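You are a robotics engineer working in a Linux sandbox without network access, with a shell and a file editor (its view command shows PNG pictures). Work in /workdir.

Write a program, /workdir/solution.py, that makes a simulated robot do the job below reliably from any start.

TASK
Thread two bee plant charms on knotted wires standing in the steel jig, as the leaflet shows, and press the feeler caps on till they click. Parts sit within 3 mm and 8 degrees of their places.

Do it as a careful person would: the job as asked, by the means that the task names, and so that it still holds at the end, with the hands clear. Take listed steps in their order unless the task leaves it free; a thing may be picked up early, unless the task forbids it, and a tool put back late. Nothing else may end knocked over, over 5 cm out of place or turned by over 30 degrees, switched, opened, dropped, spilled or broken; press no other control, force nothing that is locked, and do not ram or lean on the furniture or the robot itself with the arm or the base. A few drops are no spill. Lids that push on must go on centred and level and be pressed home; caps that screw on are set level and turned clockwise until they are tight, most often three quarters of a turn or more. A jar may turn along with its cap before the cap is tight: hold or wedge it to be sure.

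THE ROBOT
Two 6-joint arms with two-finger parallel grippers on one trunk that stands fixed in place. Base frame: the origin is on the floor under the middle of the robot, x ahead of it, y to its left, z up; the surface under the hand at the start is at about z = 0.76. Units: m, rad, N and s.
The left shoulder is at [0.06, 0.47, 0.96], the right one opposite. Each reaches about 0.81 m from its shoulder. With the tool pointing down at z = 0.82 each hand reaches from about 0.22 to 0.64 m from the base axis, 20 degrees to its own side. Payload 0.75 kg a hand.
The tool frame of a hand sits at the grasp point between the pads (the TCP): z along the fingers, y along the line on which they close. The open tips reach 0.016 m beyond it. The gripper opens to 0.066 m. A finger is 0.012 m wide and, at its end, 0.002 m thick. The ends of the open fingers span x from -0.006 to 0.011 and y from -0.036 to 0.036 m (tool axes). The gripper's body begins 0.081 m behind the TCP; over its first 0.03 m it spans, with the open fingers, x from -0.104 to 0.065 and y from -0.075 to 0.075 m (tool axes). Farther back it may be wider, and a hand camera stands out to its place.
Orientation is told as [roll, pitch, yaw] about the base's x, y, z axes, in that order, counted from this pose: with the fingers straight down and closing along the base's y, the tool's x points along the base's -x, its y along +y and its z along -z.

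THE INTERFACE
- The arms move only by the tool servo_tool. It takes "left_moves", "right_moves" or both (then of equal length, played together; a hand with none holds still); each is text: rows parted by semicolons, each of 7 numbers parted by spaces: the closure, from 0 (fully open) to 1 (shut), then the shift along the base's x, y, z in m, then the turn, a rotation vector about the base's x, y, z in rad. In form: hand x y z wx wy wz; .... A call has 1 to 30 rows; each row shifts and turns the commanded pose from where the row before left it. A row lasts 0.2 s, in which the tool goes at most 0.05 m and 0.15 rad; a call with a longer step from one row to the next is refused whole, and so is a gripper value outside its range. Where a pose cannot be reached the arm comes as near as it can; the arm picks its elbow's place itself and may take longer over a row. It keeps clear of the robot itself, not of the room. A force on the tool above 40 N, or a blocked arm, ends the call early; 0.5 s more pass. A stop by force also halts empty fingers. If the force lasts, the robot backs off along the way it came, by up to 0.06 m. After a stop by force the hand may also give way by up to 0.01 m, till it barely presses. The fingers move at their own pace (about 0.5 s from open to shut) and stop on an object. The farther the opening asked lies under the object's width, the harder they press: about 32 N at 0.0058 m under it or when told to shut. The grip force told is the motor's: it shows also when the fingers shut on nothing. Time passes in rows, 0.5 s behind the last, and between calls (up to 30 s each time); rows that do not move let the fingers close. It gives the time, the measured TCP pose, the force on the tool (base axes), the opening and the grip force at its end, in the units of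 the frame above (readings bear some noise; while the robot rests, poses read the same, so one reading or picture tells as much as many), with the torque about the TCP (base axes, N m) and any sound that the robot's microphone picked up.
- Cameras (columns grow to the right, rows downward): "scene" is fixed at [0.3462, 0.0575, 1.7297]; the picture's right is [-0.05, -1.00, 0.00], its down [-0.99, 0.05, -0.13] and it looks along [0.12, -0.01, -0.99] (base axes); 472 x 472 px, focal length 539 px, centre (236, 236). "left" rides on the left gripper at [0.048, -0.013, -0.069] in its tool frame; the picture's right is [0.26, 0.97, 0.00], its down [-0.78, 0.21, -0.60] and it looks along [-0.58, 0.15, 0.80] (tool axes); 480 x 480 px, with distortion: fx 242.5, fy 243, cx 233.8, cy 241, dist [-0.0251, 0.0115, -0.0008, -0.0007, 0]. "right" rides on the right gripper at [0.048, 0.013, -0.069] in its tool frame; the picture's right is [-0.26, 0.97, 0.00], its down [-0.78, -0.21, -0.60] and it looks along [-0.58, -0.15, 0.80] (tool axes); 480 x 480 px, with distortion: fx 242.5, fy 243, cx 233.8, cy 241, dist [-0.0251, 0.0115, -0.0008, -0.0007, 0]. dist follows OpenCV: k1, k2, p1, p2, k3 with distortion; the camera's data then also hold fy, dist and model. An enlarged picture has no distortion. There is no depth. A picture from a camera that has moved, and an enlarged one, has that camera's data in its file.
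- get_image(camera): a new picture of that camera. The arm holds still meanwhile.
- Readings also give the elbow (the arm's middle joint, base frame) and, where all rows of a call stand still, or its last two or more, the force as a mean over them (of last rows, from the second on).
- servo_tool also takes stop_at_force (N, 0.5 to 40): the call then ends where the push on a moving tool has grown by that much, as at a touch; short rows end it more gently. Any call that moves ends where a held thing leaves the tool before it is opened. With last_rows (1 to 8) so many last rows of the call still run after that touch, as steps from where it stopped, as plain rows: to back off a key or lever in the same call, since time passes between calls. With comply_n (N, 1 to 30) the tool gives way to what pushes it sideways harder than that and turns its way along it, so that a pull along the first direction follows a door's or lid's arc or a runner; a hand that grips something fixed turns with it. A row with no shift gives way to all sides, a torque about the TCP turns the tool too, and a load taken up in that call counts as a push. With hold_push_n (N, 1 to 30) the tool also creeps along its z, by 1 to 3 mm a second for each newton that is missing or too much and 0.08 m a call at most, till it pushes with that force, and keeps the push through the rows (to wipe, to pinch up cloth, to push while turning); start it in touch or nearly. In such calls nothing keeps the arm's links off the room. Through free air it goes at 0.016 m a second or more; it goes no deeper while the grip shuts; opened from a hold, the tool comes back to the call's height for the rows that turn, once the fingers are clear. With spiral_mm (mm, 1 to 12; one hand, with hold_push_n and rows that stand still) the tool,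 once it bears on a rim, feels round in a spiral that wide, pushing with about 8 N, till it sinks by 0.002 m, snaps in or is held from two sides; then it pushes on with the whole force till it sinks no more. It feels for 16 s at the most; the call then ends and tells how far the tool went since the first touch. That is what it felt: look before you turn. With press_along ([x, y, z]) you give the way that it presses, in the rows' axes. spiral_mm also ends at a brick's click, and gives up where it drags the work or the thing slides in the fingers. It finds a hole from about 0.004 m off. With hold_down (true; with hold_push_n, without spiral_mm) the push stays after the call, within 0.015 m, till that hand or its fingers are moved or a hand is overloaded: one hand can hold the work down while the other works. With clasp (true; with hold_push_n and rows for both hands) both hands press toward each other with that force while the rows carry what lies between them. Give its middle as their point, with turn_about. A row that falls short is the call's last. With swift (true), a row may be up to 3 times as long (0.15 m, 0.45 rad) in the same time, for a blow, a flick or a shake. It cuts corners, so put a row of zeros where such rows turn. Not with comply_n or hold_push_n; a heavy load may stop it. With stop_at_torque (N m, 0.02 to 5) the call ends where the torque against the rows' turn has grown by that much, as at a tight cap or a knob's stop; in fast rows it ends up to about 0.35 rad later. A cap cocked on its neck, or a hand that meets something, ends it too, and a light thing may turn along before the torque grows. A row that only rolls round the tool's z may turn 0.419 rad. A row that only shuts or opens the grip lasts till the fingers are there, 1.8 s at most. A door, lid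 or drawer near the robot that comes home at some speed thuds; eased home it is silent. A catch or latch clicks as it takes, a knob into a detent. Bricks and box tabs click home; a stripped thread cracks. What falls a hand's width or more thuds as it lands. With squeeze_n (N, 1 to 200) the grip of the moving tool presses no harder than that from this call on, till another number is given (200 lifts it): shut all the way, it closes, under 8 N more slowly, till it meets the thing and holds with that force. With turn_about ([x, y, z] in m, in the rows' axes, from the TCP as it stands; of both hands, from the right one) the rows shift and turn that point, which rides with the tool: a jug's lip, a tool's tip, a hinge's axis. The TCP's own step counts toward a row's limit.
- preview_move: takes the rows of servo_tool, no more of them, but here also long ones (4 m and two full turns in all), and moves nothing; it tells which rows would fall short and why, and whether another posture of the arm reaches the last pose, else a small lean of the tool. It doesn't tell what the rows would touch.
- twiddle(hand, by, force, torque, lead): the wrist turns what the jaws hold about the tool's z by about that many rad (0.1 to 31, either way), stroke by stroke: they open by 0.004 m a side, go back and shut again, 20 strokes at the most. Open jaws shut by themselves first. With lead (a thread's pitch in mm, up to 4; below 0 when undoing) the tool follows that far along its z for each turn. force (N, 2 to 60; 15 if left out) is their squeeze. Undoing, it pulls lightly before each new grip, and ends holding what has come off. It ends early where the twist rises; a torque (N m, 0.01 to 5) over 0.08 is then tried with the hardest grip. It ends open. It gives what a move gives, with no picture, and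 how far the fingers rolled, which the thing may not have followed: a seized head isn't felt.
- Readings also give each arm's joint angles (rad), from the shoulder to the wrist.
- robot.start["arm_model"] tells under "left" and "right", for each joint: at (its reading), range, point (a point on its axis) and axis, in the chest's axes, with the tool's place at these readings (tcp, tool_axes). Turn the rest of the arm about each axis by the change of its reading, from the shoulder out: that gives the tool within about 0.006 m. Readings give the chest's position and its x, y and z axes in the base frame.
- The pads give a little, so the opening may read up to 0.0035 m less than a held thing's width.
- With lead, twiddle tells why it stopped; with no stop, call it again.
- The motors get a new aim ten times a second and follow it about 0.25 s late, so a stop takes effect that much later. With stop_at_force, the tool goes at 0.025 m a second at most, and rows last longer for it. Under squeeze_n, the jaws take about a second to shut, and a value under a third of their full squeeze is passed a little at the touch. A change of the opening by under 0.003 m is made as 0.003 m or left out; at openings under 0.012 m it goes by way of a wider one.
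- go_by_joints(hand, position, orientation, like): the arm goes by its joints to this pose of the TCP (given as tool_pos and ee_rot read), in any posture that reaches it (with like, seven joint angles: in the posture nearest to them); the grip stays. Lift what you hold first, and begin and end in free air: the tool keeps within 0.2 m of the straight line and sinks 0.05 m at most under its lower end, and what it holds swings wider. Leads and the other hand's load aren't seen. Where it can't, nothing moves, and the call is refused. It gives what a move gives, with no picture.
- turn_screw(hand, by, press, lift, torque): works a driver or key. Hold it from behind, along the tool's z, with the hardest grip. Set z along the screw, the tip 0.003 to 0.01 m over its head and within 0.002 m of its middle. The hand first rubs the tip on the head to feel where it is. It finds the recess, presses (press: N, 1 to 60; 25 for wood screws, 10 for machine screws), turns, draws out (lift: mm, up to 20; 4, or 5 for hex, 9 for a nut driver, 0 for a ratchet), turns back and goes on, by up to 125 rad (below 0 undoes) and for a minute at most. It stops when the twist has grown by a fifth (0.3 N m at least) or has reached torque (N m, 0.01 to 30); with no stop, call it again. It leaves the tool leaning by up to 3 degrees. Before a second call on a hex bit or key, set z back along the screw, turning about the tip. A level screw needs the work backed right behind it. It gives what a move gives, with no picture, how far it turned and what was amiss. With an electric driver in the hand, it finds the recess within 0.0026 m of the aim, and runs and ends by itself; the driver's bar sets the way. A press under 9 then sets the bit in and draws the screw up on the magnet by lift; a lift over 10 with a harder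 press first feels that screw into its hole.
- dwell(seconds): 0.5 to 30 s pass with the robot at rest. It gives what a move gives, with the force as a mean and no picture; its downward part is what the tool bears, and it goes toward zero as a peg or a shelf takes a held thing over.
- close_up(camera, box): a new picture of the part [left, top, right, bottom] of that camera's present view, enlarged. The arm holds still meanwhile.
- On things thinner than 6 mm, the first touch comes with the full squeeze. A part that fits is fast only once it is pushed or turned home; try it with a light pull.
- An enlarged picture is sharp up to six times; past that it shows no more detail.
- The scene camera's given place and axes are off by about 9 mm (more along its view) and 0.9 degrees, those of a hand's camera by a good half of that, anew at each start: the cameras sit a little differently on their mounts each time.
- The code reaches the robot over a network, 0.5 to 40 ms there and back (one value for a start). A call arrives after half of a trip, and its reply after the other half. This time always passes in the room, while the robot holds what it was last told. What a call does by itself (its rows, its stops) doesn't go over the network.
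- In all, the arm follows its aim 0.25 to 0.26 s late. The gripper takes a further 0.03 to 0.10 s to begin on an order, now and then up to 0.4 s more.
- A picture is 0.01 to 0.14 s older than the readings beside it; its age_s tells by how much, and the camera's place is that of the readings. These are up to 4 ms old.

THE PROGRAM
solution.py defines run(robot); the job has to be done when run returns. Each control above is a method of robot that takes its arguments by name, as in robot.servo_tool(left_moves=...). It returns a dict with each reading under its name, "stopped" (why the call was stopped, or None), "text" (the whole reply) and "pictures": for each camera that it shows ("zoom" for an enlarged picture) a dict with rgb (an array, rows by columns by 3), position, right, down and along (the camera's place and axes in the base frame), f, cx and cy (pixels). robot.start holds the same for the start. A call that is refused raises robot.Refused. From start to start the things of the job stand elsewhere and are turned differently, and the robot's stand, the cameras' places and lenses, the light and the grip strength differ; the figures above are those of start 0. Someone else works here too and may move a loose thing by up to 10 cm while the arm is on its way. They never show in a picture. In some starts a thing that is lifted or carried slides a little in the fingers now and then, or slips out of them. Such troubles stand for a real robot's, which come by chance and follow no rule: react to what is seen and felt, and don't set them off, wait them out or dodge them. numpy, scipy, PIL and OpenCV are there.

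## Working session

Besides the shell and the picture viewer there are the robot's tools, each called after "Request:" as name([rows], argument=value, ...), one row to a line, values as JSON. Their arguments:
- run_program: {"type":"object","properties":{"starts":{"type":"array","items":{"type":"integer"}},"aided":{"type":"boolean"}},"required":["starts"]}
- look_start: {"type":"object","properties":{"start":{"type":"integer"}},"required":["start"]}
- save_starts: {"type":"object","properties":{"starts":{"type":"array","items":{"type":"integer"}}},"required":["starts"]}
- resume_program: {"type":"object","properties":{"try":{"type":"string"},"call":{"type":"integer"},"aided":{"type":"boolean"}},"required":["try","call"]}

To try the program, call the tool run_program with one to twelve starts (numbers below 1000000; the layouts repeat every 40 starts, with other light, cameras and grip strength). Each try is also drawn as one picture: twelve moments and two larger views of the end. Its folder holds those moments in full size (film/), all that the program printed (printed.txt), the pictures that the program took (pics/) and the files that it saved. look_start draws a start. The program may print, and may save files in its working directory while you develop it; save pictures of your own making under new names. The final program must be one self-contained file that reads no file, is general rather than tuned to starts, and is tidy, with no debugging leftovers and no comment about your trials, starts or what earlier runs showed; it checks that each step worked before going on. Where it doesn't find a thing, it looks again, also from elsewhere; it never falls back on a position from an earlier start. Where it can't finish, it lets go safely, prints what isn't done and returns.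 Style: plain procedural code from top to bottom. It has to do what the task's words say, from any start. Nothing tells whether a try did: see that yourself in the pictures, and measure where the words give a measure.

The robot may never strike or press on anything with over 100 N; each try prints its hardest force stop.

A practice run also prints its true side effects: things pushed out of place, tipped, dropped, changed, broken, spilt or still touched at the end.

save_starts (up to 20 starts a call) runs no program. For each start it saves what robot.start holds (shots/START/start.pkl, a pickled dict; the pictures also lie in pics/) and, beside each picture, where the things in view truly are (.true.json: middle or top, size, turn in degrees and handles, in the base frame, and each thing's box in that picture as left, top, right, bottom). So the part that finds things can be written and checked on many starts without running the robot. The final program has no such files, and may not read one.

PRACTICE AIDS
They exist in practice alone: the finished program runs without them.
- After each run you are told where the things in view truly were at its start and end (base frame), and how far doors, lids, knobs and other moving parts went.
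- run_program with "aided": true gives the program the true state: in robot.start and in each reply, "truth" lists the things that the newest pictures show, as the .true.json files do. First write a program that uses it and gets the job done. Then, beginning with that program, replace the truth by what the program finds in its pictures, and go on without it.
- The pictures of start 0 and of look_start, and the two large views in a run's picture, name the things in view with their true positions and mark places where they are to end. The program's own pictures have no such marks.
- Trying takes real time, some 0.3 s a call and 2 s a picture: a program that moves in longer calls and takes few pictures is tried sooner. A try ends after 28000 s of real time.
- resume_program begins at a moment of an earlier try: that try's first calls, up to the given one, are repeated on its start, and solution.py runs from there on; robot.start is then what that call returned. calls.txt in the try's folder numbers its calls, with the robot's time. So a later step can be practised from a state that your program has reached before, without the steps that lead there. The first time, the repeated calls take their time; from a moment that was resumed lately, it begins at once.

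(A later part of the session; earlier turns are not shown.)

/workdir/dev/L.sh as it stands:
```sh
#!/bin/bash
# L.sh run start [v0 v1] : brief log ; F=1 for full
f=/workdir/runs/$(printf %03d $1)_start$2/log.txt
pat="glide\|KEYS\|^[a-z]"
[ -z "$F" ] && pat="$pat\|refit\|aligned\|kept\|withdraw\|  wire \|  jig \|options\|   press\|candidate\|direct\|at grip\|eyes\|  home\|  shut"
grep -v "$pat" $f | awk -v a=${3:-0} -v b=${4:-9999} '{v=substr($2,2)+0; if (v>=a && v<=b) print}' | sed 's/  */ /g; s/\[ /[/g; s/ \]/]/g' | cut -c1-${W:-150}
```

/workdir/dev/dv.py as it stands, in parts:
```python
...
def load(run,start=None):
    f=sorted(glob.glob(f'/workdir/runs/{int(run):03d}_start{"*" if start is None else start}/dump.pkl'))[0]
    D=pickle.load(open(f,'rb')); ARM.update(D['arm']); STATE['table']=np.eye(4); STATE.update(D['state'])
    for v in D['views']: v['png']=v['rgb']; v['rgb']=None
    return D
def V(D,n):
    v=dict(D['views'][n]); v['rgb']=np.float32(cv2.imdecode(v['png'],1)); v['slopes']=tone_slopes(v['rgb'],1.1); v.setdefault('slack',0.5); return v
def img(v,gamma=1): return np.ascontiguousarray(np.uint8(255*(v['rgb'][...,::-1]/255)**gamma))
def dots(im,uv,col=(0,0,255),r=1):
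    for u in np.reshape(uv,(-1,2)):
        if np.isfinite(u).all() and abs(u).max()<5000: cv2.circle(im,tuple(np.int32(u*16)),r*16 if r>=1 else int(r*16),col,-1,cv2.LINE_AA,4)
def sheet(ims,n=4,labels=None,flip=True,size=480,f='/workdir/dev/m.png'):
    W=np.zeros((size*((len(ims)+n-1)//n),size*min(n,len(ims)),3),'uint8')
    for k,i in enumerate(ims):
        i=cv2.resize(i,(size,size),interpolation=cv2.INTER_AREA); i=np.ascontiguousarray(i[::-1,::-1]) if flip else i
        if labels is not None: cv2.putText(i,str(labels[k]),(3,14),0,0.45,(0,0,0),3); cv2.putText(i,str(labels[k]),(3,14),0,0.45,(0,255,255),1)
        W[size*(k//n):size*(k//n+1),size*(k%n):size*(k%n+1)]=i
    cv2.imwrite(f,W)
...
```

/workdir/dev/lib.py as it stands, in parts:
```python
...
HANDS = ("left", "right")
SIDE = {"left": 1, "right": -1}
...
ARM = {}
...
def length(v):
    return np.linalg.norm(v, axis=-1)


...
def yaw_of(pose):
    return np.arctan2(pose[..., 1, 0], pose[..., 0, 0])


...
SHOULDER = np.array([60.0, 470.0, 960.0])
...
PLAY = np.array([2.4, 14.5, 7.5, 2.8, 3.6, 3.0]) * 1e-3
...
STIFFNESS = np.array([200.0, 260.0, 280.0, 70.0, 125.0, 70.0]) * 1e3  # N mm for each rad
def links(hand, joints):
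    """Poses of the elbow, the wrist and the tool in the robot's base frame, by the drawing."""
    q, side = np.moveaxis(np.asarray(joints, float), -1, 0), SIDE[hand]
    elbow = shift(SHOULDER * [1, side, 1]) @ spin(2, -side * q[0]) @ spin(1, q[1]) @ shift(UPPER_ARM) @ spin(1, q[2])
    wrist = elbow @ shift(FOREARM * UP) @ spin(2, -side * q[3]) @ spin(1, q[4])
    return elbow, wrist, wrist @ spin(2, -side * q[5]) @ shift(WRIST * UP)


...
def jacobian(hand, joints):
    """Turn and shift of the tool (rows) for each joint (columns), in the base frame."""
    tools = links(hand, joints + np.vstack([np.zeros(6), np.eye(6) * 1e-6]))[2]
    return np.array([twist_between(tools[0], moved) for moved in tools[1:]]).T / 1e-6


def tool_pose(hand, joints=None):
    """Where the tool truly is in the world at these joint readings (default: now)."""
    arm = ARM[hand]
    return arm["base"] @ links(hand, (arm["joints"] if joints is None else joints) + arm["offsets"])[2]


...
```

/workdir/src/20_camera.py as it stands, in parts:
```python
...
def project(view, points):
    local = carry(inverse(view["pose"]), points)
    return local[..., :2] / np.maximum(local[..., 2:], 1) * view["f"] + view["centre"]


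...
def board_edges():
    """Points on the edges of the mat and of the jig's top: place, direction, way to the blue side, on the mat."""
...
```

```bash
cd /workdir; W=135 dev/L.sh 28 8 15 130 | head -120; grep -n "fell short\|STOPPED\|TEXT" runs/028_start8/log.txt | cut -c1-260 | head -20
```

```text
 84.8 v15 pad right [1.07 0.64 -0.73] 0.61
 84.8 v15 calibrated right 8 [4.1 4.7 1.3 5.6 1.4 2.9 2.6 1.3] [10. -13. 14. 32. 5. 8.] [4.33 2.02 -0.35 -0.27 -3.01 1.75]
 110.1 v17 inspect cap [49.8 -64.89 18.] yaw -138.4 tilt 69.8 0.32 [0.44 0.15] 4 [-3. 9. 7. -1. -4. -4. 4. -5.]
 123.5 v18 TEXT ['heard: thud']
 124.8 v19 inspect cap [-17.72 -118.12 10.84] yaw -40.6 tilt 124.2 0.15 [0.05 0.2] -19 [-12. 3. -3. -4. -3. -1. 0. 0.]
 133.9 v19 fell short right [0.15 -0.33 2.02 -0.04 1.45 0.16] [0.22 -0.35 2.02 -0.03 1.47 0.2] clock: 133.9
 149.4 v21 inspect head [-114.67 159.96 5.42] yaw 155.1 tilt 0.3 0.78 [0.72 0.81] 99 [52. 0. 20. 17. 10.]
 165.0 v24 inspect cap [-143.16 104.65 6.27] yaw 62.8 tilt 104.9 0.85 [0.82 0.86] 151 [50. 11. 9. 11. 13. 6. 28. 23.]
 183.0 v26 inspect body [88.96 64.03 10.54] yaw 68.0 tilt 89.4 0.43 [0.15 0.71] 34 [8. 6. 7. 6. 2. 4. 0.]
 203.5 v28 inspect body [98.54 63.74 7.03] yaw -84.9 tilt 85.0 0.84 [0.83 0.83] 145 [29. 19. 27. 20. 31. 9. 9.]
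 225.7 v30 inspect cap [-39.94 -129.4 9.13] yaw -158.5 tilt 115.4 0.24 [0.11 0.43] -6 [-6. 3. 1. -4. -0. 0. 0. 0.]
 235.8 v30 fell short right [0.49 0.76 1.27 0.59 1.5 -2.72] [0.56 0.81 1.3 0.61 1.49 -2.75] clock: 235.8
 249.4 v32 inspect cap [-113.26 -48.05 3.91] yaw -44.0 tilt 136.9 0.16 [0.3 0.05] -32 [-18. 3. 2. -7. -5. -1. -2. -4.]
 266.3 v34 inspect head [-139.59 -40.61 7.48] yaw -142.1 tilt 100.3 0.24 [0.35 0.15] -8 [-11. -6. 9. -1. 0.]
 278.9 v36 inspect wings [-160.28 -57.11 11.24] yaw 163.7 tilt 1.5 0.26 [0.24 0.27] -18 [-5. 0. -6. -0. -2. 6. -6. 2. -5.]
 299.6 v38 inspect cap [-144.42 133.25 5.34] yaw 111.8 tilt 77.0 0.2 [0.21 0.19] -25 [-23. -4. -4. -4. -5. -3. 9. 8.]
 320.6 v40 inspect head [-152.96 -88.41 -0.13] yaw -120.9 tilt 96.9 0.23 [0.34 0.13] -9 [-14. -4. 10. 0. 0.]
 328.6 v42 inspect wings [-155.57 -59.98 10.4] yaw -16.8 tilt 110.5 0.28 [0.31 0.25] -7 [-4. 3. 0. -2. 0. -13. 16. -13. 7.]
 349.8 v44 inspect cap [-6.34 -152.97 18.74] yaw 77.4 tilt 109.0 0.2 [0.38 0.09] -21 [-16. 1. 0. -6. 1. -1. -1. 0.]
 369.6 v46 inspect cap [92.39 92.6 12.74] yaw 89.1 tilt 93.5 0.22 [0.09 0.33] -16 [-22. 10. 3. -0. -2. -3. 0. -2.]
 394.5 v48 inspect cap [-111.82 -4.72 5.66] yaw 13.1 tilt 99.1 0.25 [0.32 0.18] -12 [-10. 10. 6. 0. -2. -4. -10. -3.]
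 413.7 v50 inspect wings [-79.07 231.84 6.02] yaw 43.6 tilt 0.1 0.84 [0.8 0.87] 215 [26. 0. 19. 2. 13. 44. 41. 34. 36.]
 434.2 v52 inspect cap [-46.78 -76.52 11.04] yaw -178.8 tilt 118.1 0.18 [0.23 0.12] -17 [-14. 3. 1. -3. -3. -1. 0. 0.]
 455.9 v54 inspect wings [-75.1 230.34 7.13] yaw 46.9 tilt 156.2 0.42 [0.39 0.44] 32 [3. 7. 0. -0. 2. 19. 10. -3. -5.]
 476.9 v56 inspect wings [-78.77 231.89 5.93] yaw 43.6 tilt 0.4 0.9 [0.88 0.91] 205 [22. 0. 0. 3. 9. 47. 39. 44. 40.]
 495.2 v58 inspect wings [-109.55 164.9 0.56] yaw -171.5 tilt 162.4 0.17 [0.16 0.18] -33 [4. 2. 0. 5. -0. -15. -13. -4. -11.]
 513.7 v60 inspect head [-107.6 201.54 9.29] yaw -150.9 tilt 96.4 0.18 [0.18 0.17] -16 [-16. 1. -1. 0. -0.]
 526.2 v62 inspect wings [-78.6 231.81 5.77] yaw 43.5 tilt 0.0 0.78 [0.85 0.68] 135 [22. 0. 0. 0. 7. 25. 26. 28. 28.]
 544.8 v63 fell short right [0.54 0.51 1.53 -0.07 0.65 1.42] [0.52 0.49 1.48 -0.06 0.71 1.37] clock: 544.8
 555.3 v64 inspect wings [34.44 -100.22 19.46] yaw -53.2 tilt 20.5 0.38 [0.22 0.49] 20 [12. 0. 10. 1. 6. -2. -0. -14. 6.]
 573.7 v66 inspect head [46.07 -113.85 16.7] yaw -163.9 tilt 114.1 0.34 [0.45 0.19] 6 [-6. 10. 0. 1. 0.]
 589.9 v68 inspect wings [36.05 -158.87 16.54] yaw -5.0 tilt 143.9 0.3 [0.3 0.3] 0 [15. 4. 0. 7. 1. -12. -12. -3. -0.]
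 602.6 v70 inspect head [40.21 -157.73 15.03] yaw -113.0 tilt 86.9 0.32 [0.37 0.27] 5 [-6. 0. 16. -6. 1.]
 617.1 v72 inspect wings [17.75 -43.46 44.43] yaw 173.7 tilt 169.2 0.36 [0.49 0.25] 19 [-3. 3. 0. -4. 2. 5. -1. 17. -0.]
 633.7 v74 inspect head [19.77 -26.84 44.79] yaw -178.8 tilt 89.0 0.23 [0.13 0.34] -9 [-15. -1. 8. 0. 0.]
 698.5 v83 inspect head [25.31 -14.91 39.47] yaw -175.6 tilt 106.7 0.32 [0.26 0.36] 2 [-4. 1. 6. 0. 0.]
 715.7 v85 inspect wings [23.72 -13.8 40.45] yaw 116.8 tilt 94.1 0.25 [0.18 0.33] -17 [-1. 11. 0. 5. -2. -9. -14. 1. -10.]
 734.3 v87 inspect body [-27.57 -114.85 19.36] yaw -45.9 tilt 96.3 0.8 [0.82 0.76] 145 [32. 13. 31. 23. 30. 9. 6.]
 755.3 v89 inspect cap [-49.21 122.57 18.93] yaw 16.3 tilt 170.0 0.67 [0.66 0.66] 80 [39. 11. 7. 14. 10. 0. 0. 0.]
 776.4 v91 inspect wings [-86.1 -14.12 6.4] yaw -3.1 tilt 23.0 0.35 [0.44 0.24] 15 [-2. 0. -5. 0. -3. 10. 4. 7. 3.]
 794.9 v93 inspect head [-85.27 -14.17 2.42] yaw 149.2 tilt 125.7 0.52 [0.33 0.56] 12 [3. 0. 9. 0. 0.]
 809.2 v95 inspect wings [67.98 -72.64 10.31] yaw 176.8 tilt 173.1 0.32 [0.27 0.35] 3 [-6. -4. 0. -3. 0. 2. 5. 3. 5.]
 825.0 v97 inspect head [72.37 -55.36 14.7] yaw 88.5 tilt 77.9 0.21 [0.25 0.16] -12 [-15. 1. 4. 0. -2.]
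 844.0 v99 inspect wings [63. -164.26 12.57] yaw 176.8 tilt 24.2 0.41 [0.51 0.26] 29 [-6. 0. -9. -0. -5. 16. 4. 19. 11.]
 867.9 v101 inspect wings [44.71 -160.32 6.75] yaw -11.7 tilt 80.6 0.57 [0.69 0.38] 6 [5. 0. 0. 0. 1. 0. 0. 0. 0.]
 879.4 v103 inspect head [57.65 -189.37 17.41] yaw 45.5 tilt 107.9 0.3 [0.2 0.44] 0 [-6. -5. 9. 0. 2.]
 892.0 v105 inspect wings [62.41 -170.26 11.86] yaw -3.2 tilt 24.0 0.33 [0.49 0.16] 11 [-11. 0. -7. 0. -5. 5. 5. 16. 7.]
 910.4 v107 inspect head [57.79 -141.95 9.87] yaw -171.1 tilt 8.5 0.33 [0.55 0.19] 3 [-2. 0. 2. -1. 4.]
 923.6 v109 inspect wings [-32.4 -32.9 12.12] yaw -6.5 tilt 35.6 0.25 [0.21 0.29] -14 [-7. 0. -11. -0. -7. 5. -0. -2. 9.]
 942.3 v111 inspect head [-28.47 -56.79 9.61] yaw -159.4 tilt 76.1 0.14 [0.17 0.1] -8 [-8. 0. 0. 0. 0.]
 954.4 v113 inspect wings [70.08 -109.14 16.74] yaw -98.6 tilt 94.3 0.35 [0.28 0.38] 9 [6. 0. 8. 1. 6. 1. -3. -6. -4.]
 972.5 v115 inspect head [58.98 -109.11 19.65] yaw -89.7 tilt 84.9 0.46 [0.47 0.39] 14 [0. 1. 11. 2. 0.]
 985.4 v117 inspect wings [-6.45 -25.02 13.97] yaw -120.1 tilt 144.7 0.03 [0.04 0.01] -4 [0. 0. 0. 0. 0. -2. -2. 0. 0.]
1000.5 v119 inspect head [-12.68 -21.65 9.56] yaw 176.2 tilt 74.2 0.1 [0.04 0.12] -2 [-2. 0. 0. 0. 0.]
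1009.4 v121 inspect wings [-98.87 -186.84 8.27] yaw 5.6 tilt 161.2 0.25 [0.34 0.19] -14 [3. 0. 0. 3. -1. -6. -6. -8. 1.]
1022.5 v123 inspect head [-97.92 -186.82 5.8] yaw 0.1 tilt 158.4 0.26 [0.18 0.3] -8 [-9. -3. 0. 2. 2.]
1037.7 v125 inspect wings [23.32 161.07 13.4] yaw -93.3 tilt 125.0 0.34 [0.21 0.48] 11 [-10. -6. 0. -3. -0. 6. 7. 12. 6.]
1054.9 v127 inspect head [17.5 159.72 20.54] yaw 130.2 tilt 49.3 0.28 [0.46 0.14] -3 [-10. 8. -4. 0. 3.]
1071.5 v129 inspect wings [-74.28 -150.64 10.16] yaw -52.6 tilt 131.5 0.29 [0.22 0.36] -2 [3. 20. 0. 7. -0. -15. -16. 0. 0.]
11: 123.5 v18 TEXT ['heard: thud']
14: 133.9 v19 fell short right [ 0.15 -0.33  2.02 -0.04  1.45  0.16] [ 0.22 -0.35  2.02 -0.03  1.47  0.2 ] clock: 133.9
34: 235.8 v30 fell short right [ 0.49  0.76  1.27  0.59  1.5  -2.72] [ 0.56  0.81  1.3   0.61  1.49 -2.75] clock: 235.8
74: 544.8 v63 fell short right [ 0.54  0.51  1.53 -0.07  0.65  1.42] [ 0.52  0.49  1.48 -0.06  0.71  1.37] clock: 544.8
976:7427.1 v927 fell short left [ 0.76  0.59  1.03 -0.02  0.93  0.07] [ 0.77  0.56  1.1  -0.05  0.87  0.08] clock: 7427.1
```

```bash
cd /workdir/dev; head -15 ../runs/028_start8/log.txt | cut -c1-420; python dv.py 28 8 "range(0,24)" 0.85 320; grep -n "clock\|^ *[0-9]" ../runs/028_start8/calls.txt | head -5; sed -n 14,20p ../runs/028_start8/log.txt | cut -c1-300
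```

```text
   3.0 v0 calibration pose left out left (-130, 90, 250, -10, 0, 0)
   5.2 v0 KEYS {"left joints allow a turn about the tool's z of": [4.363, -1.571]}
  40.1 v7 pad left [-0.37 -0.47 -0.39] 0.63
  40.1 v7 calibrated left 7 [1.6 0.5 0.9 1.4 1.6 1.  1.4] [-17.  -7.  11.  40.  -8.  24.] [-5.03 -2.65  0.51 -0.96  3.8   2.48]
  84.8 v15 pad right [ 1.07  0.64 -0.73] 0.61
  84.8 v15 calibrated right 8 [4.1 4.7 1.3 5.6 1.4 2.9 2.6 1.3] [ 10. -13.  14.  32.   5.   8.] [ 4.33  2.02 -0.35 -0.27 -3.01  1.75]
  84.8 v15 candidate [ 52.  -60.   16.1] [0.7  0.54 0.  ]
 110.1 v17 inspect cap [ 49.8  -64.89  18.  ] yaw -138.4 tilt 69.8 0.32 [0.44 0.15] 4 [-3.  9.  7. -1. -4. -4.  4. -5.]
 110.1 v17 candidate [ -14.  -110.    16.1] [0.51 0.41 0.  ]
 123.5 v18 KEYS {'heard': 'thud'}
 123.5 v18 TEXT ['heard: thud']
 124.8 v19 inspect cap [ -17.72 -118.12   10.84] yaw -40.6 tilt 124.2 0.15 [0.05 0.2 ] -19 [-12.   3.  -3.  -4.  -3.  -1.   0.   0.]
 124.8 v19 candidate [-114.  160.    6.] [0.49 0.   0.41]
 133.9 v19 fell short right [ 0.15 -0.33  2.02 -0.04  1.45  0.16] [ 0.22 -0.35  2.02 -0.03  1.47  0.2 ] clock: 133.9
left_tool_pos: [0.3024, 0.2825, 1.0242]
1:1 3.0 s servo_tool
2:2 5.2 s servo_tool
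3:3 5.2 s close_up
4:4 8.3 s servo_tool
5:5 8.3 s close_up
 133.9 v19 fell short right [ 0.15 -0.33  2.02 -0.04  1.45  0.16] [ 0.22 -0.35  2.02 -0.03  1.47  0.2 ] clock: 133.9
left_tool_pos: [0.3024, 0.2825, 1.0242]
left_ee_rot: [0.022, -0.009, -0.042]
left_force: [-0.5, 0.4, 0.0]
left_torque: [-0.01, 0.01, 0.03]
left_opening: 0.066
left_finger_force: 0.1
```

View /workdir/dev/m.png

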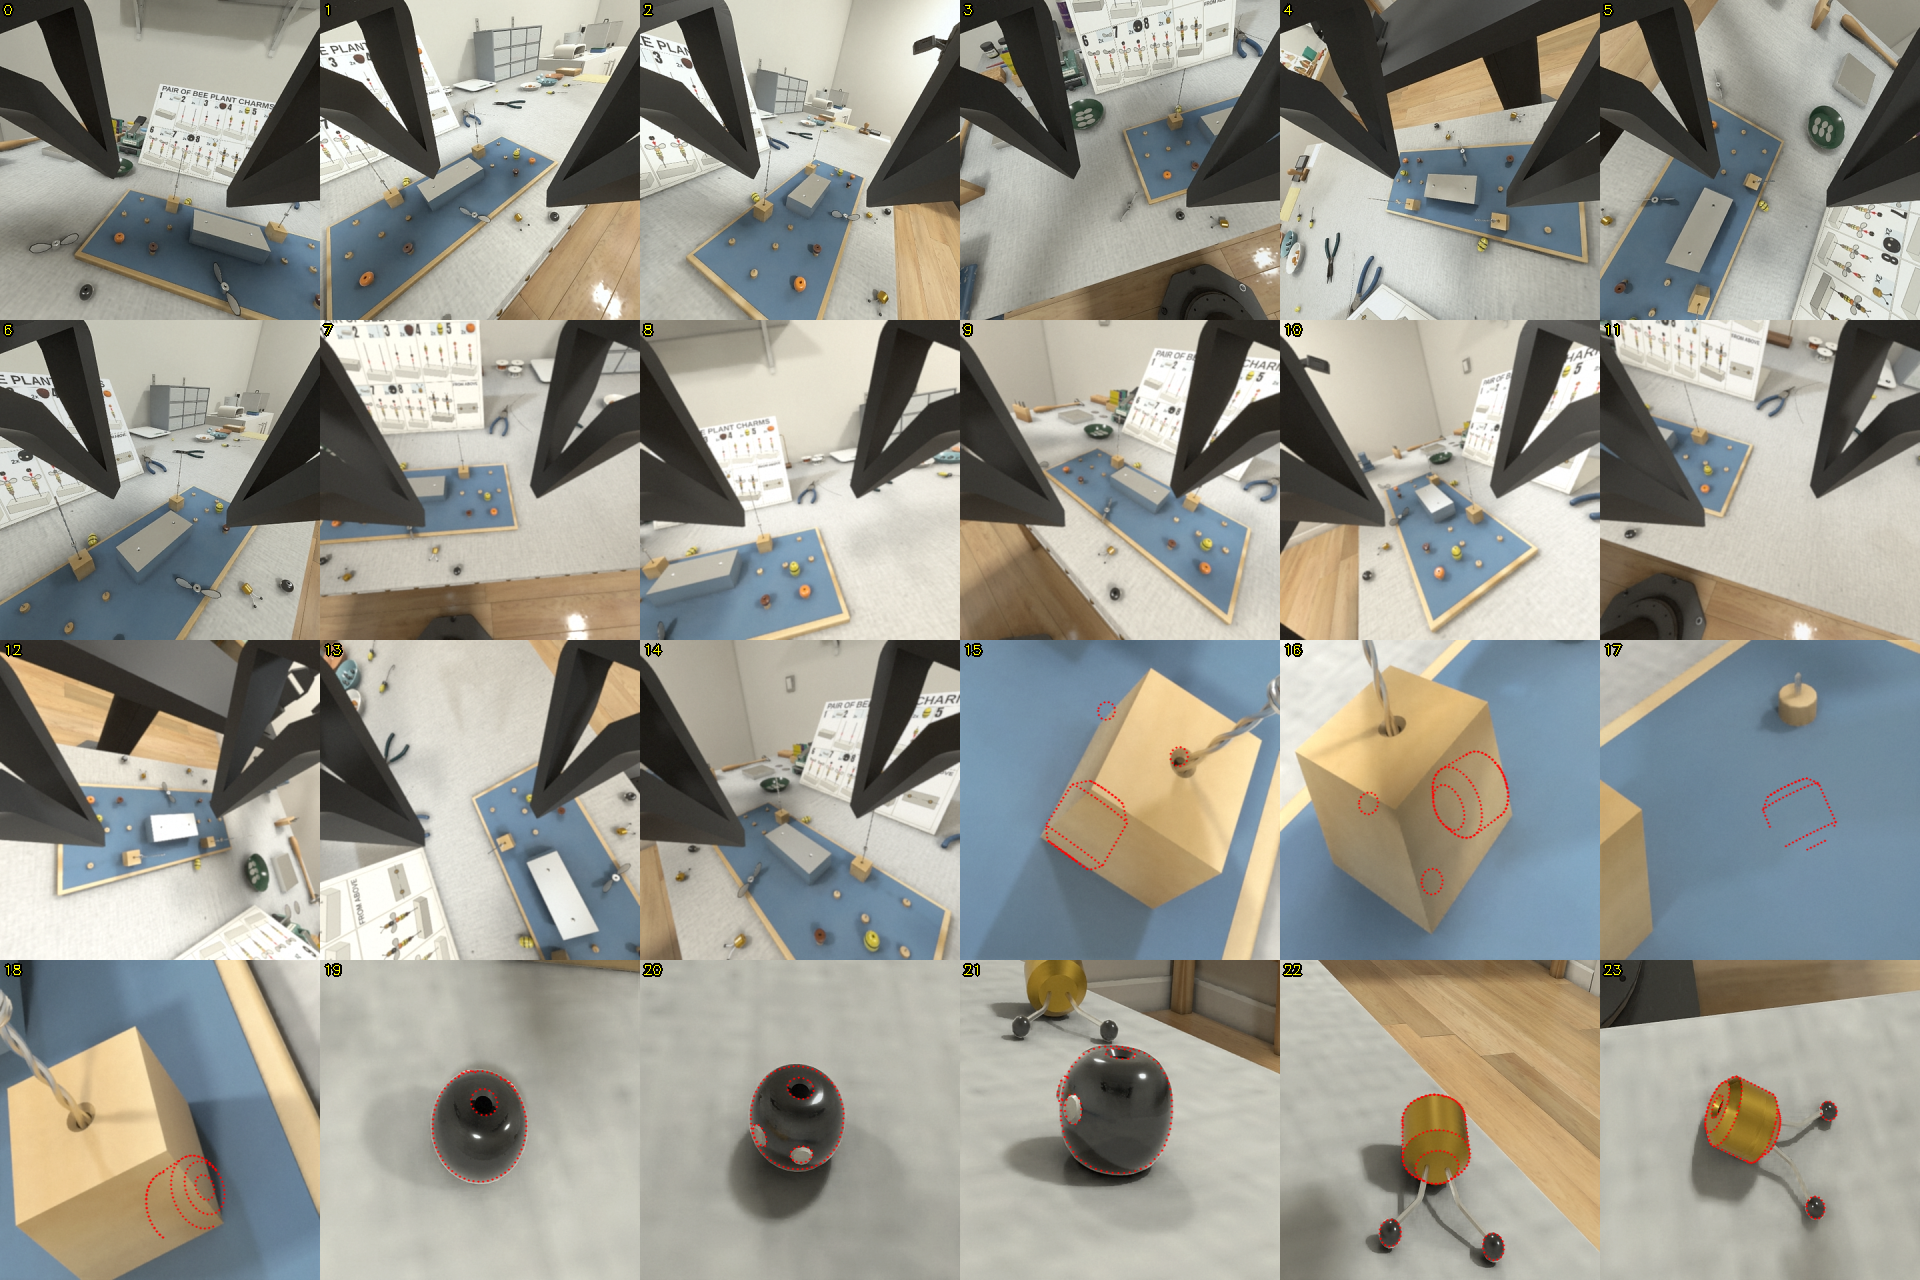

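```bash
cd /workdir/dev; cat > t2.py <<'E'
from dv import *
import sys
D=load(sys.argv[1],sys.argv[2]); ns=eval(sys.argv[3]); cal=D['views'][int(sys.argv[4])]['cal']
for h in HANDS: ARM[h].update(cal[h]); print(h,ARM[h]['base'][:3,3], np.degrees(yaw_of(ARM[h]['base'])))
print('first', D['views'][0]['cal']['left']['base'][:3,3],np.degrees(yaw_of(D['views'][0]['cal']['left']['base'])))
ims=[]
for n in ns:
    v=V(D,n); h=v['camera']; im=img(v,0.9)
    P=board_edges()[0]
    dots(im,project(v,P),(0,255,255),1)
    v['pose']=tool_pose(h,v['arms'][h][0])@ARM[h]['mount']
    dots(im,project(v,P),(0,0,255),1); ims.append(im)
sheet(ims,4,labels=list(ns))
E
python t2.py 28 8 "range(7,15)" 15
```

```text
left [-494.71   51.3  -759.77] -0.26022942142125777
right [-477.35   86.23 -762.72] -0.9866241449897699
first [-486.74  102.05 -760.  ] -2.0
```

View /workdir/dev/m.png

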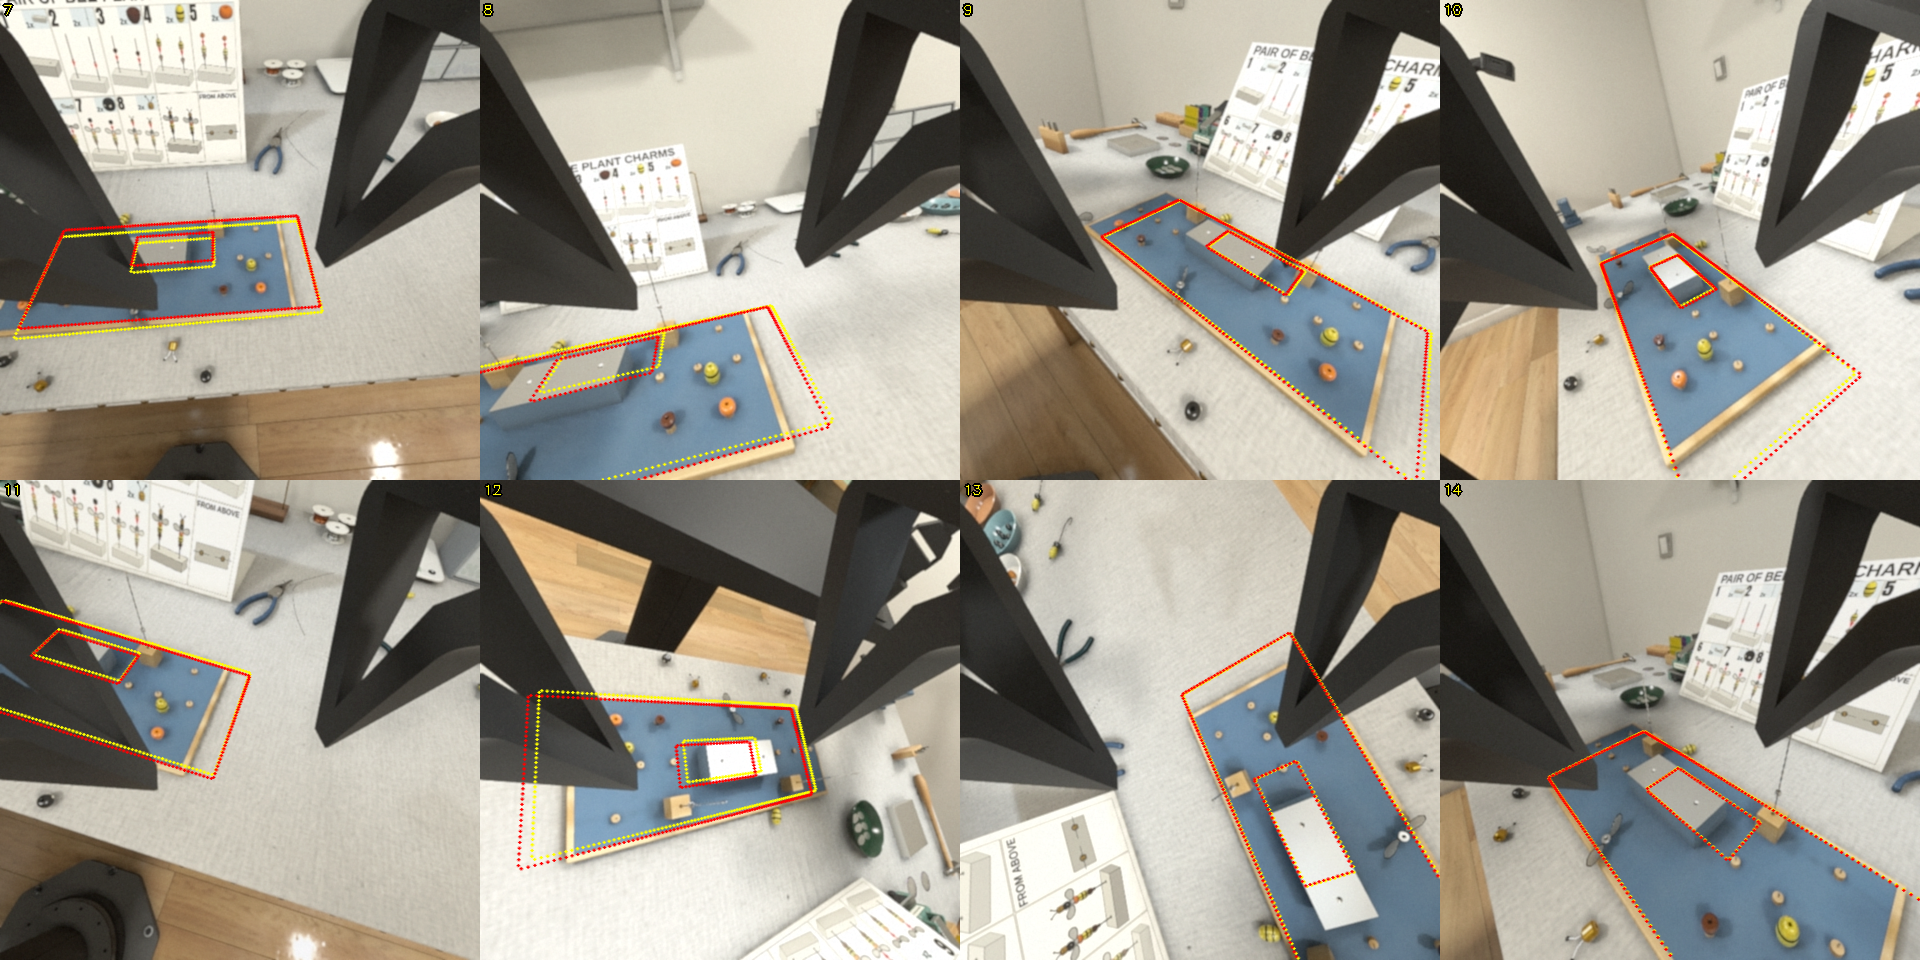

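```bash
cd /workdir/dev; python t2.py 28 11 "[33,34,37,38,43,45,46,48]" 50; F=1 W=170 ./L.sh 28 16 112 128 | grep -v "slides\|withdraw"
```

```text
left [-483.5   -51.62 -769.85] 0.8579226930580565
right [-459.22  -56.15 -770.76] 1.2684052629869664
first [-490.  -60. -760.] 0.0
1083.6 v112 wire [10.45 33.29 134.51] yaw 0.2 tilt 1.5 [0.77 0.73] [168.4 78.4] 114
1083.6 v112 inspect wire [10.45 33.29 134.51] yaw 0.2 tilt 1.5 0.76 [0.77 0.73] 114 [103. 11.]
1083.6 v112 ===== wire 1
1092.8 v114 inspect body [-91.11 124.81 11.35] yaw 119.1 tilt 6.8 0.79 [0.74 0.84] 124 [5. 3. 21. 27. 46. 0. 22.]
1107.9 v116 inspect body [-92.54 165.69 11.22] yaw -2.6 tilt 0.6 0.77 [0.79 0.75] 154 [15. 11. 30. 29. 48. 0. 21.]
1107.9 v116 HEMMED wings [116.58 -48.96 7.64] yaw -49.8 tilt 89.7 4.813482944029195
1107.9 v116 grasp wings right [116.58 -48.96 7.64] yaw -49.8 tilt 89.7 width 7 open 13 cost 4.8 tool z [0.31 0.24 -0.92] x [-0.66 0.75 -0.03]
1124.7 v117 refit wings [116.48 -48.83 7.84] yaw -50.5 tilt 89.8 [0.04 0.16 -0.02 -0.1 0.14 0.19] [0.84] 105
1131.8 v118 refit wings [116.17 -48.88 7.93] yaw -50.6 tilt 89.8 [-0.17 -0.12 0. -0.4 -0.02 0.3] [0.89] 85
1133.1 v118 at grip [0.28 -5.42 8.68] [-0.8, -0.6, 6.9]
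1141.2 v119 refit wings [116.83 -48.23 7.79] yaw -50.6 tilt 89.7 [0.14 0.01 -0.58 0.47 0.73 0.25] [0.84] 97
1145.6 v119 at grip [0.77 -0.52 2.43] [-10.0, -6.3, 7.1]
1155.4 v120 refit wings [116.95 -48.3 7.89] yaw -45.1 tilt 88.8 [-0.14 -1.24 0.13 0.07 -0.06 0.19] [0.89] 86
1156.9 v120 at grip [1.08 -5.3 8.26] [1.1, 0.2, 6.6]
1180.4 v122 inspect wings [117.07 -48.65 7.14] yaw -47.9 tilt 89.4 0.78 [0.81 0.72] 181 [26. 6. 0. 7. 0. 33. 36. 36. 38.]
1180.4 v122 HEMMED wings [117.07 -48.65 7.14] yaw -47.9 tilt 89.4 5.53093684590105
1180.4 v122 grasp wings right [117.07 -48.65 7.14] yaw -47.9 tilt 89.4 width 7 open 13 cost 5.5 tool z [0.23 0.33 -0.91] x [0.69 -0.72 -0.09]
1193.8 v123 refit wings [117.84 -48.85 7.2] yaw -49.0 tilt 89.5 [-0.1 0.06 -0.3 0.76 -0.2 0.06] [0.71] 75
1199.1 v124 refit wings [117.9 -48.81 7.15] yaw -47.6 tilt 89.3 [0.21 -0.06 0.12 0.06 -0.04 0.06] [0.84] 72
1203.2 v124 at grip [-0.05 0.93 3.18] [-2.8, -1.5, 5.1]
1219.3 v125 refit wings [118.24 -48.48 7.22] yaw -47.4 tilt 89.2 [-0.02 -0.12 -0.32 0.34 0.28 0.13] [0.83] 67
1224.3 v125 at grip [-0.62 0.97 2.94] [-7.6, -4.3, 4.0]
1240.2 v126 refit wings [118.14 -48.54 7.2] yaw -47.2 tilt 89.2 [-0.02 -0.01 0.31 -0.1 0. -0.08] [0.83] 68
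1242.4 v126 at grip [0.43 5.76 8.61] [2.4, 1.0, 6.0]
1270.3 v128 inspect wings [117.78 -48.24 7.35] yaw -48.1 tilt 89.4 0.77 [0.76 0.78] 197 [23. 1. 0. 7. 1. 37. 44. 41. 42.]
1270.3 v128 HEMMED wings [117.78 -48.24 7.35] yaw -48.1 tilt 89.4 7.097997317270139
1270.3 v128 grasp wings right [117.78 -48.24 7.35] yaw -48.1 tilt 89.4 width 7 open 13 cost 7.1 tool z [0.23 0.33 -0.91] x [-0.69 0.72 0.08]
```

View /workdir/dev/m.png

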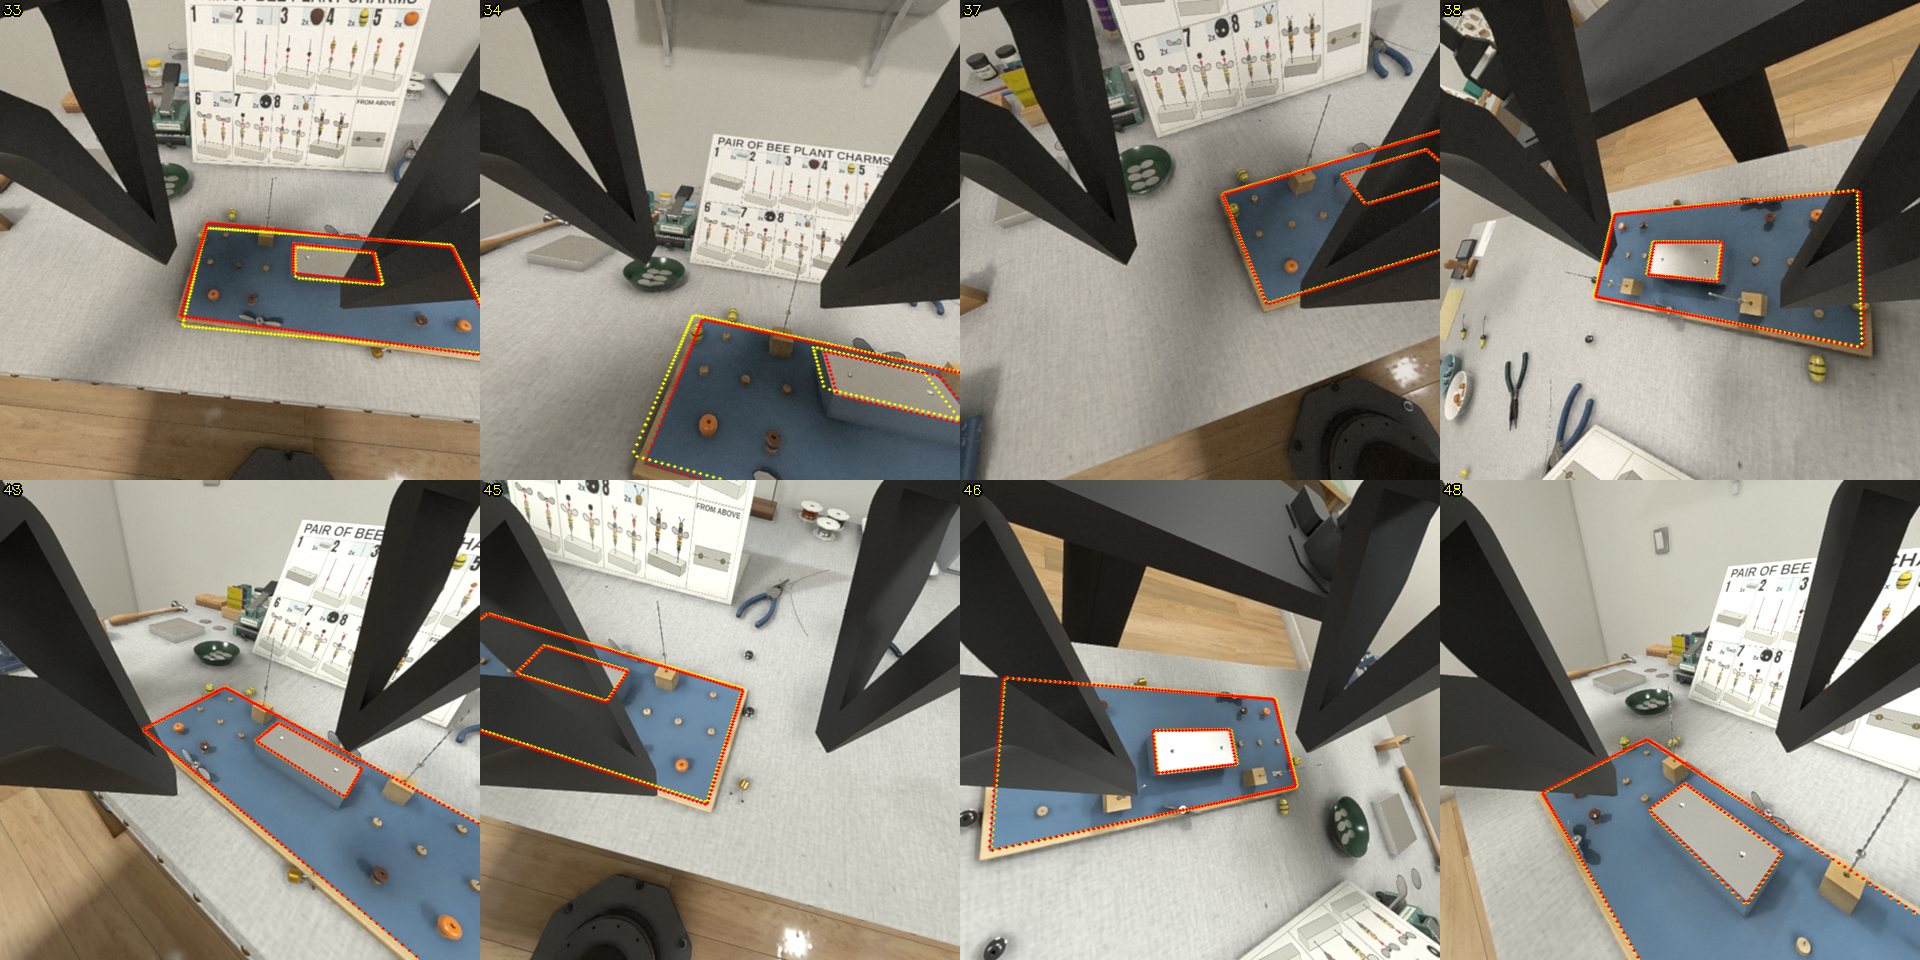

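```bash
cd /workdir/dev; cat > t3.py <<'E'
from dv import *
import glob
rows=[]
for run,starts in ((28,[0,1,2,6,7,9,11,12,16,18]),(27,[2,3,4,5,10,11])):
  for s in starts:
    D=load(run,s); last={}
    for hand,row,aim,q,clock,stop,ft,op,ff in D['trace']:
        if hand in last and length(row[3:])>0.01:
            J=jacobian(hand,q); tau=J[3:].T@ft[:3]+J[:3].T@ft[3:]*1e3
            z=tool_pose(hand,q)[2,3]
            rows.append(np.r_[run,s,hand=='left',clock,q,ft[:3],tau/1e3,q-last[hand],length(row[3:]),z,length(links(hand,q)[1][:2,3]-SHOULDER[:2]*[1,SIDE[hand]]),length(row[:3]),ff])
        last[hand]=q
R=np.array(rows); np.save('tr.npy',R)
small=(R[:,25]<30)&(R[:,28]<1e-6)
for lo,hi in ((0.4,0.7),(0.7,0.9),(0.9,1.1),(1.1,1.4),(1.4,1.8),(1.8,2.9)):
    k=small&(R[:,6]>lo)&(R[:,6]<=hi); F=R[k,10:13]; p=length(F*[.4,.4,1])
    print(lo,hi,k.sum(),'Fz pct',np.percentile(F[:,2],[1,10,50,90,99]).round(1),'level',np.percentile(length(F[:,:2]),[50,90,99]).round(1),'p>5: %.3f p>4: %.3f'%((p>5).mean(),(p>4).mean()))
# friction by joint while moving
for j in range(6):
    k=small&(np.abs(R[:,19+j])>3e-3); t=R[k,13+j]*np.sign(R[k,19+j]); print(j,k.sum(),np.percentile(t,[1,10,50,90,99]).round(2), (PLAY*STIFFNESS/1e3)[j])
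k=(R[:,0]==28)&(R[:,1]==16)&(R[:,3]>1125)&(R[:,3]<1158)
for r in R[k]: print(r[3].round(1),r[6].round(2),r[26].round(1),r[10:13],r[13:19].round(1),(r[19:25]*1e3).round())
E
python t3.py
```

```text
0.4 0.7 85 Fz pct [-2.6 -1.9  0.   1.4  2.1] level [ 3.1  8.6 10.7] p>5: 0.000 p>4: 0.071
0.7 0.9 992 Fz pct [-3.  -1.9  0.4  1.9  5.3] level [ 2.8  8.1 14.4] p>5: 0.032 p>4: 0.066
0.9 1.1 1677 Fz pct [-3.1 -2.2  0.4  2.2  7.4] level [ 3.1  8.4 18.1] p>5: 0.076 p>4: 0.111
1.1 1.4 2369 Fz pct [-3.6 -2.6  0.6  2.1  6.5] level [ 2.2  6.  17.2] p>5: 0.055 p>4: 0.088
1.4 1.8 1301 Fz pct [-3.7 -2.7  0.8  2.   5.1] level [ 1.9  4.6 14.6] p>5: 0.035 p>4: 0.045
1.8 2.9 481 Fz pct [-4.1 -3.1  1.1  2.1  5. ] level [1.4 3.5 4.7] p>5: 0.017 p>4: 0.046
0 556 [-5.91 -0.6   0.09  0.79  1.25] 0.4799999999999999
1 3075 [-1.94 -1.28 -0.55  0.26  3.61] 3.77
2 2728 [-5.49 -1.85 -1.01 -0.44  0.26] 2.1
3 2907 [-0.26 -0.08  0.08  0.25  1.21] 0.196
4 4277 [-1.23 -0.55  0.16  1.11  3.  ] 0.45000000000000007
5 4162 [-0.17 -0.01  0.02  0.05  0.08] 0.21
1126.3 0.95 40.0 [-4.9 -3.9  0.9] [-0.2  0.5  1.5 -0.1  1.2 -0. ] [ -3.  30. -12.   1. -24.   3.]
1127.2 0.95 38.8 [1.4 2.5 1. ] [ 0.8 -1.  -1.   0.2 -0.5 -0. ] [ -0.   3.   0.   0. -11.   9.]
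1128.1 0.97 35.3 [2.4 2.2 0. ] [ 0.2 -0.5 -0.9  0.1 -0.5  0. ] [ -0.  -1.  14.  -0. -12.   0.]
1129.0 0.97 34.2 [2.9 1.4 1.2] [-0.3 -1.2 -1.3 -0.1 -0.6 -0. ] [-0. -0.  5.  0. -7.  0.]
1130.0 0.97 33.6 [2.2 0.7 1.4] [-0.5 -1.2 -1.  -0.1 -0.4 -0. ] [ 0.  1.  2.  0. -6.  0.]
1130.9 0.98 31.6 [0.7 0.7 1. ] [ 0.1 -0.7 -0.6  0.  -0.2  0. ] [ 0. -0.  7.  0. -6.  0.]
1131.8 0.98 29.9 [-0.2  0.5  1.9] [ 0.3 -1.1 -0.6  0.1 -0.   0. ] [ 0.  3.  1.  0. -3.  0.]
1133.1 0.98 29.6 [-0.8 -0.6  6.9] [ 0.  -4.  -2.  -0.  -0.2 -0. ] [-0. -0.  3. -0. -6. -0.]
1134.2 0.98 29.7 [2.7 2.5 1. ] [ 0.3 -1.2 -1.4  0.1 -0.7  0. ] [-1. -0.  1.  7. -3. -4.]
1135.1 0.98 29.6 [ 2.6  1.2 -1.4] [-0.4  0.3 -0.4 -0.  -0.5  0.1] [-0. -0.  0. -0.  4. -0.]
1136.0 0.98 29.7 [ 5.   2.9 -1.6] [-0.4 -0.1 -1.2 -0.1 -1.   0. ] [-0. -0. -0. -0.  2. -0.]
1137.0 0.98 29.6 [ 0.1  0.2 -1.9] [ 0.   1.   0.5  0.  -0.   0. ] [-0. -0. -1. -0.  9. -0.]
1137.9 0.98 30.9 [ 2.8  3.4 -2.5] [ 0.7  0.7 -0.5  0.2 -0.7  0. ] [-0. -2. -0.  0.  1. -0.]
1138.8 0.98 35.5 [ 5.3  2.8 -2.3] [-0.5  0.3 -1.1 -0.2 -1.1 -0. ] [ 0. -8.  0.  0.  1.  0.]
1139.9 1.0 32.4 [ 6.   4.  -1.2] [-0.2 -0.4 -1.6 -0.  -1.2  0. ] [  0.  -2.  16.   0. -15.   0.]
1141.2 1.02 28.3 [ 3.1  3.8 -0.3] [ 0.8 -0.6 -1.2  0.2 -0.8  0. ] [ -0.  -1.  20.  -0. -28.  -0.]
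1142.8 1.02 27.7 [ 1.8  1.  -0.1] [-0.1 -0.2 -0.5 -0.  -0.3 -0. ] [ -0.  -1.   8.   0. -21.  -0.]
1143.8 1.03 25.4 [-0.9  0.   0.5] [ 0.3 -0.1  0.2  0.1  0.2  0.1] [ 0.  4.  1.  0. -6.  0.]
1144.7 1.02 21.8 [-4.7 -2.7  4.3] [ 0.4 -1.6  0.3  0.1  0.8 -0. ] [-0.  6. -0. -0. -2. -0.]
1145.6 1.02 21.9 [-10.   -6.3   7.1] [ 0.5 -2.1  1.3  0.1  1.8 -0. ] [-0.  0. -0. -0. -0. -0.]
1146.7 1.02 21.9 [-3.4 -1.5  0.1] [0.5 0.5 1.  0.2 0.6 0. ] [ 1.  0. -1. -4.  3.  4.]
1147.6 1.01 24.3 [-4.  -3.5  0. ] [-0.3  0.9  1.5 -0.   0.9  0. ] [  0.   1. -11.  -3.  13.   1.]
1148.6 1.01 24.1 [-2.5 -1.9 -0.3] [-0.1  0.6  0.9  0.   0.5  0. ] [ 0.  0. -1.  0.  7.  0.]
1149.5 1.0 27.4 [-3.2 -2.  -1.6] [0.1 1.6 1.6 0.1 0.7 0. ] [  0.   0. -13.   0.  14.  -0.]
1150.4 0.99 29.0 [-0.5 -1.2 -1. ] [-0.5  0.7  0.6 -0.1  0.2  0. ] [-0.  0. -7. -0.  7. -0.]
1151.3 0.99 29.3 [-1.5 -1.8 -1.1] [-0.4  1.   1.  -0.1  0.4  0. ] [ 0. -1. -0.  0.  5.  0.]
1152.2 0.99 29.7 [-1.8 -1.4 -1.4] [-0.   1.2  1.1  0.   0.4 -0. ] [-0. -1. -1. -0.  5. -0.]
1153.2 0.98 31.2 [-0.2 -0.3 -1.6] [-0.1  1.   0.6  0.   0.1 -0. ] [ 0.  0. -6.  0.  5. -0.]
1154.1 0.98 33.1 [-1.3 -1.4 -1.9] [-0.2  1.4  1.1 -0.   0.4 -0. ] [-0. -0. -7. -0. 10. -0.]
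1155.4 0.99 30.2 [ 4.8  4.  -1.5] [ 0.3 -0.  -1.2  0.1 -0.9  0. ] [  0.  -1.  16.   0. -28.   0.]
1156.9 1.01 29.3 [1.1 0.2 6.6] [-0.3 -4.2 -2.4 -0.1 -0.5 -0. ] [ -0.  -5.  17.  -0. -22.  -0.]
1157.8 1.01 29.4 [-1.9 -1.7  3. ] [-0.1 -1.5 -0.4 -0.1  0.2 -0. ] [ 0. -0. -0.  0.  1.  0.]
```

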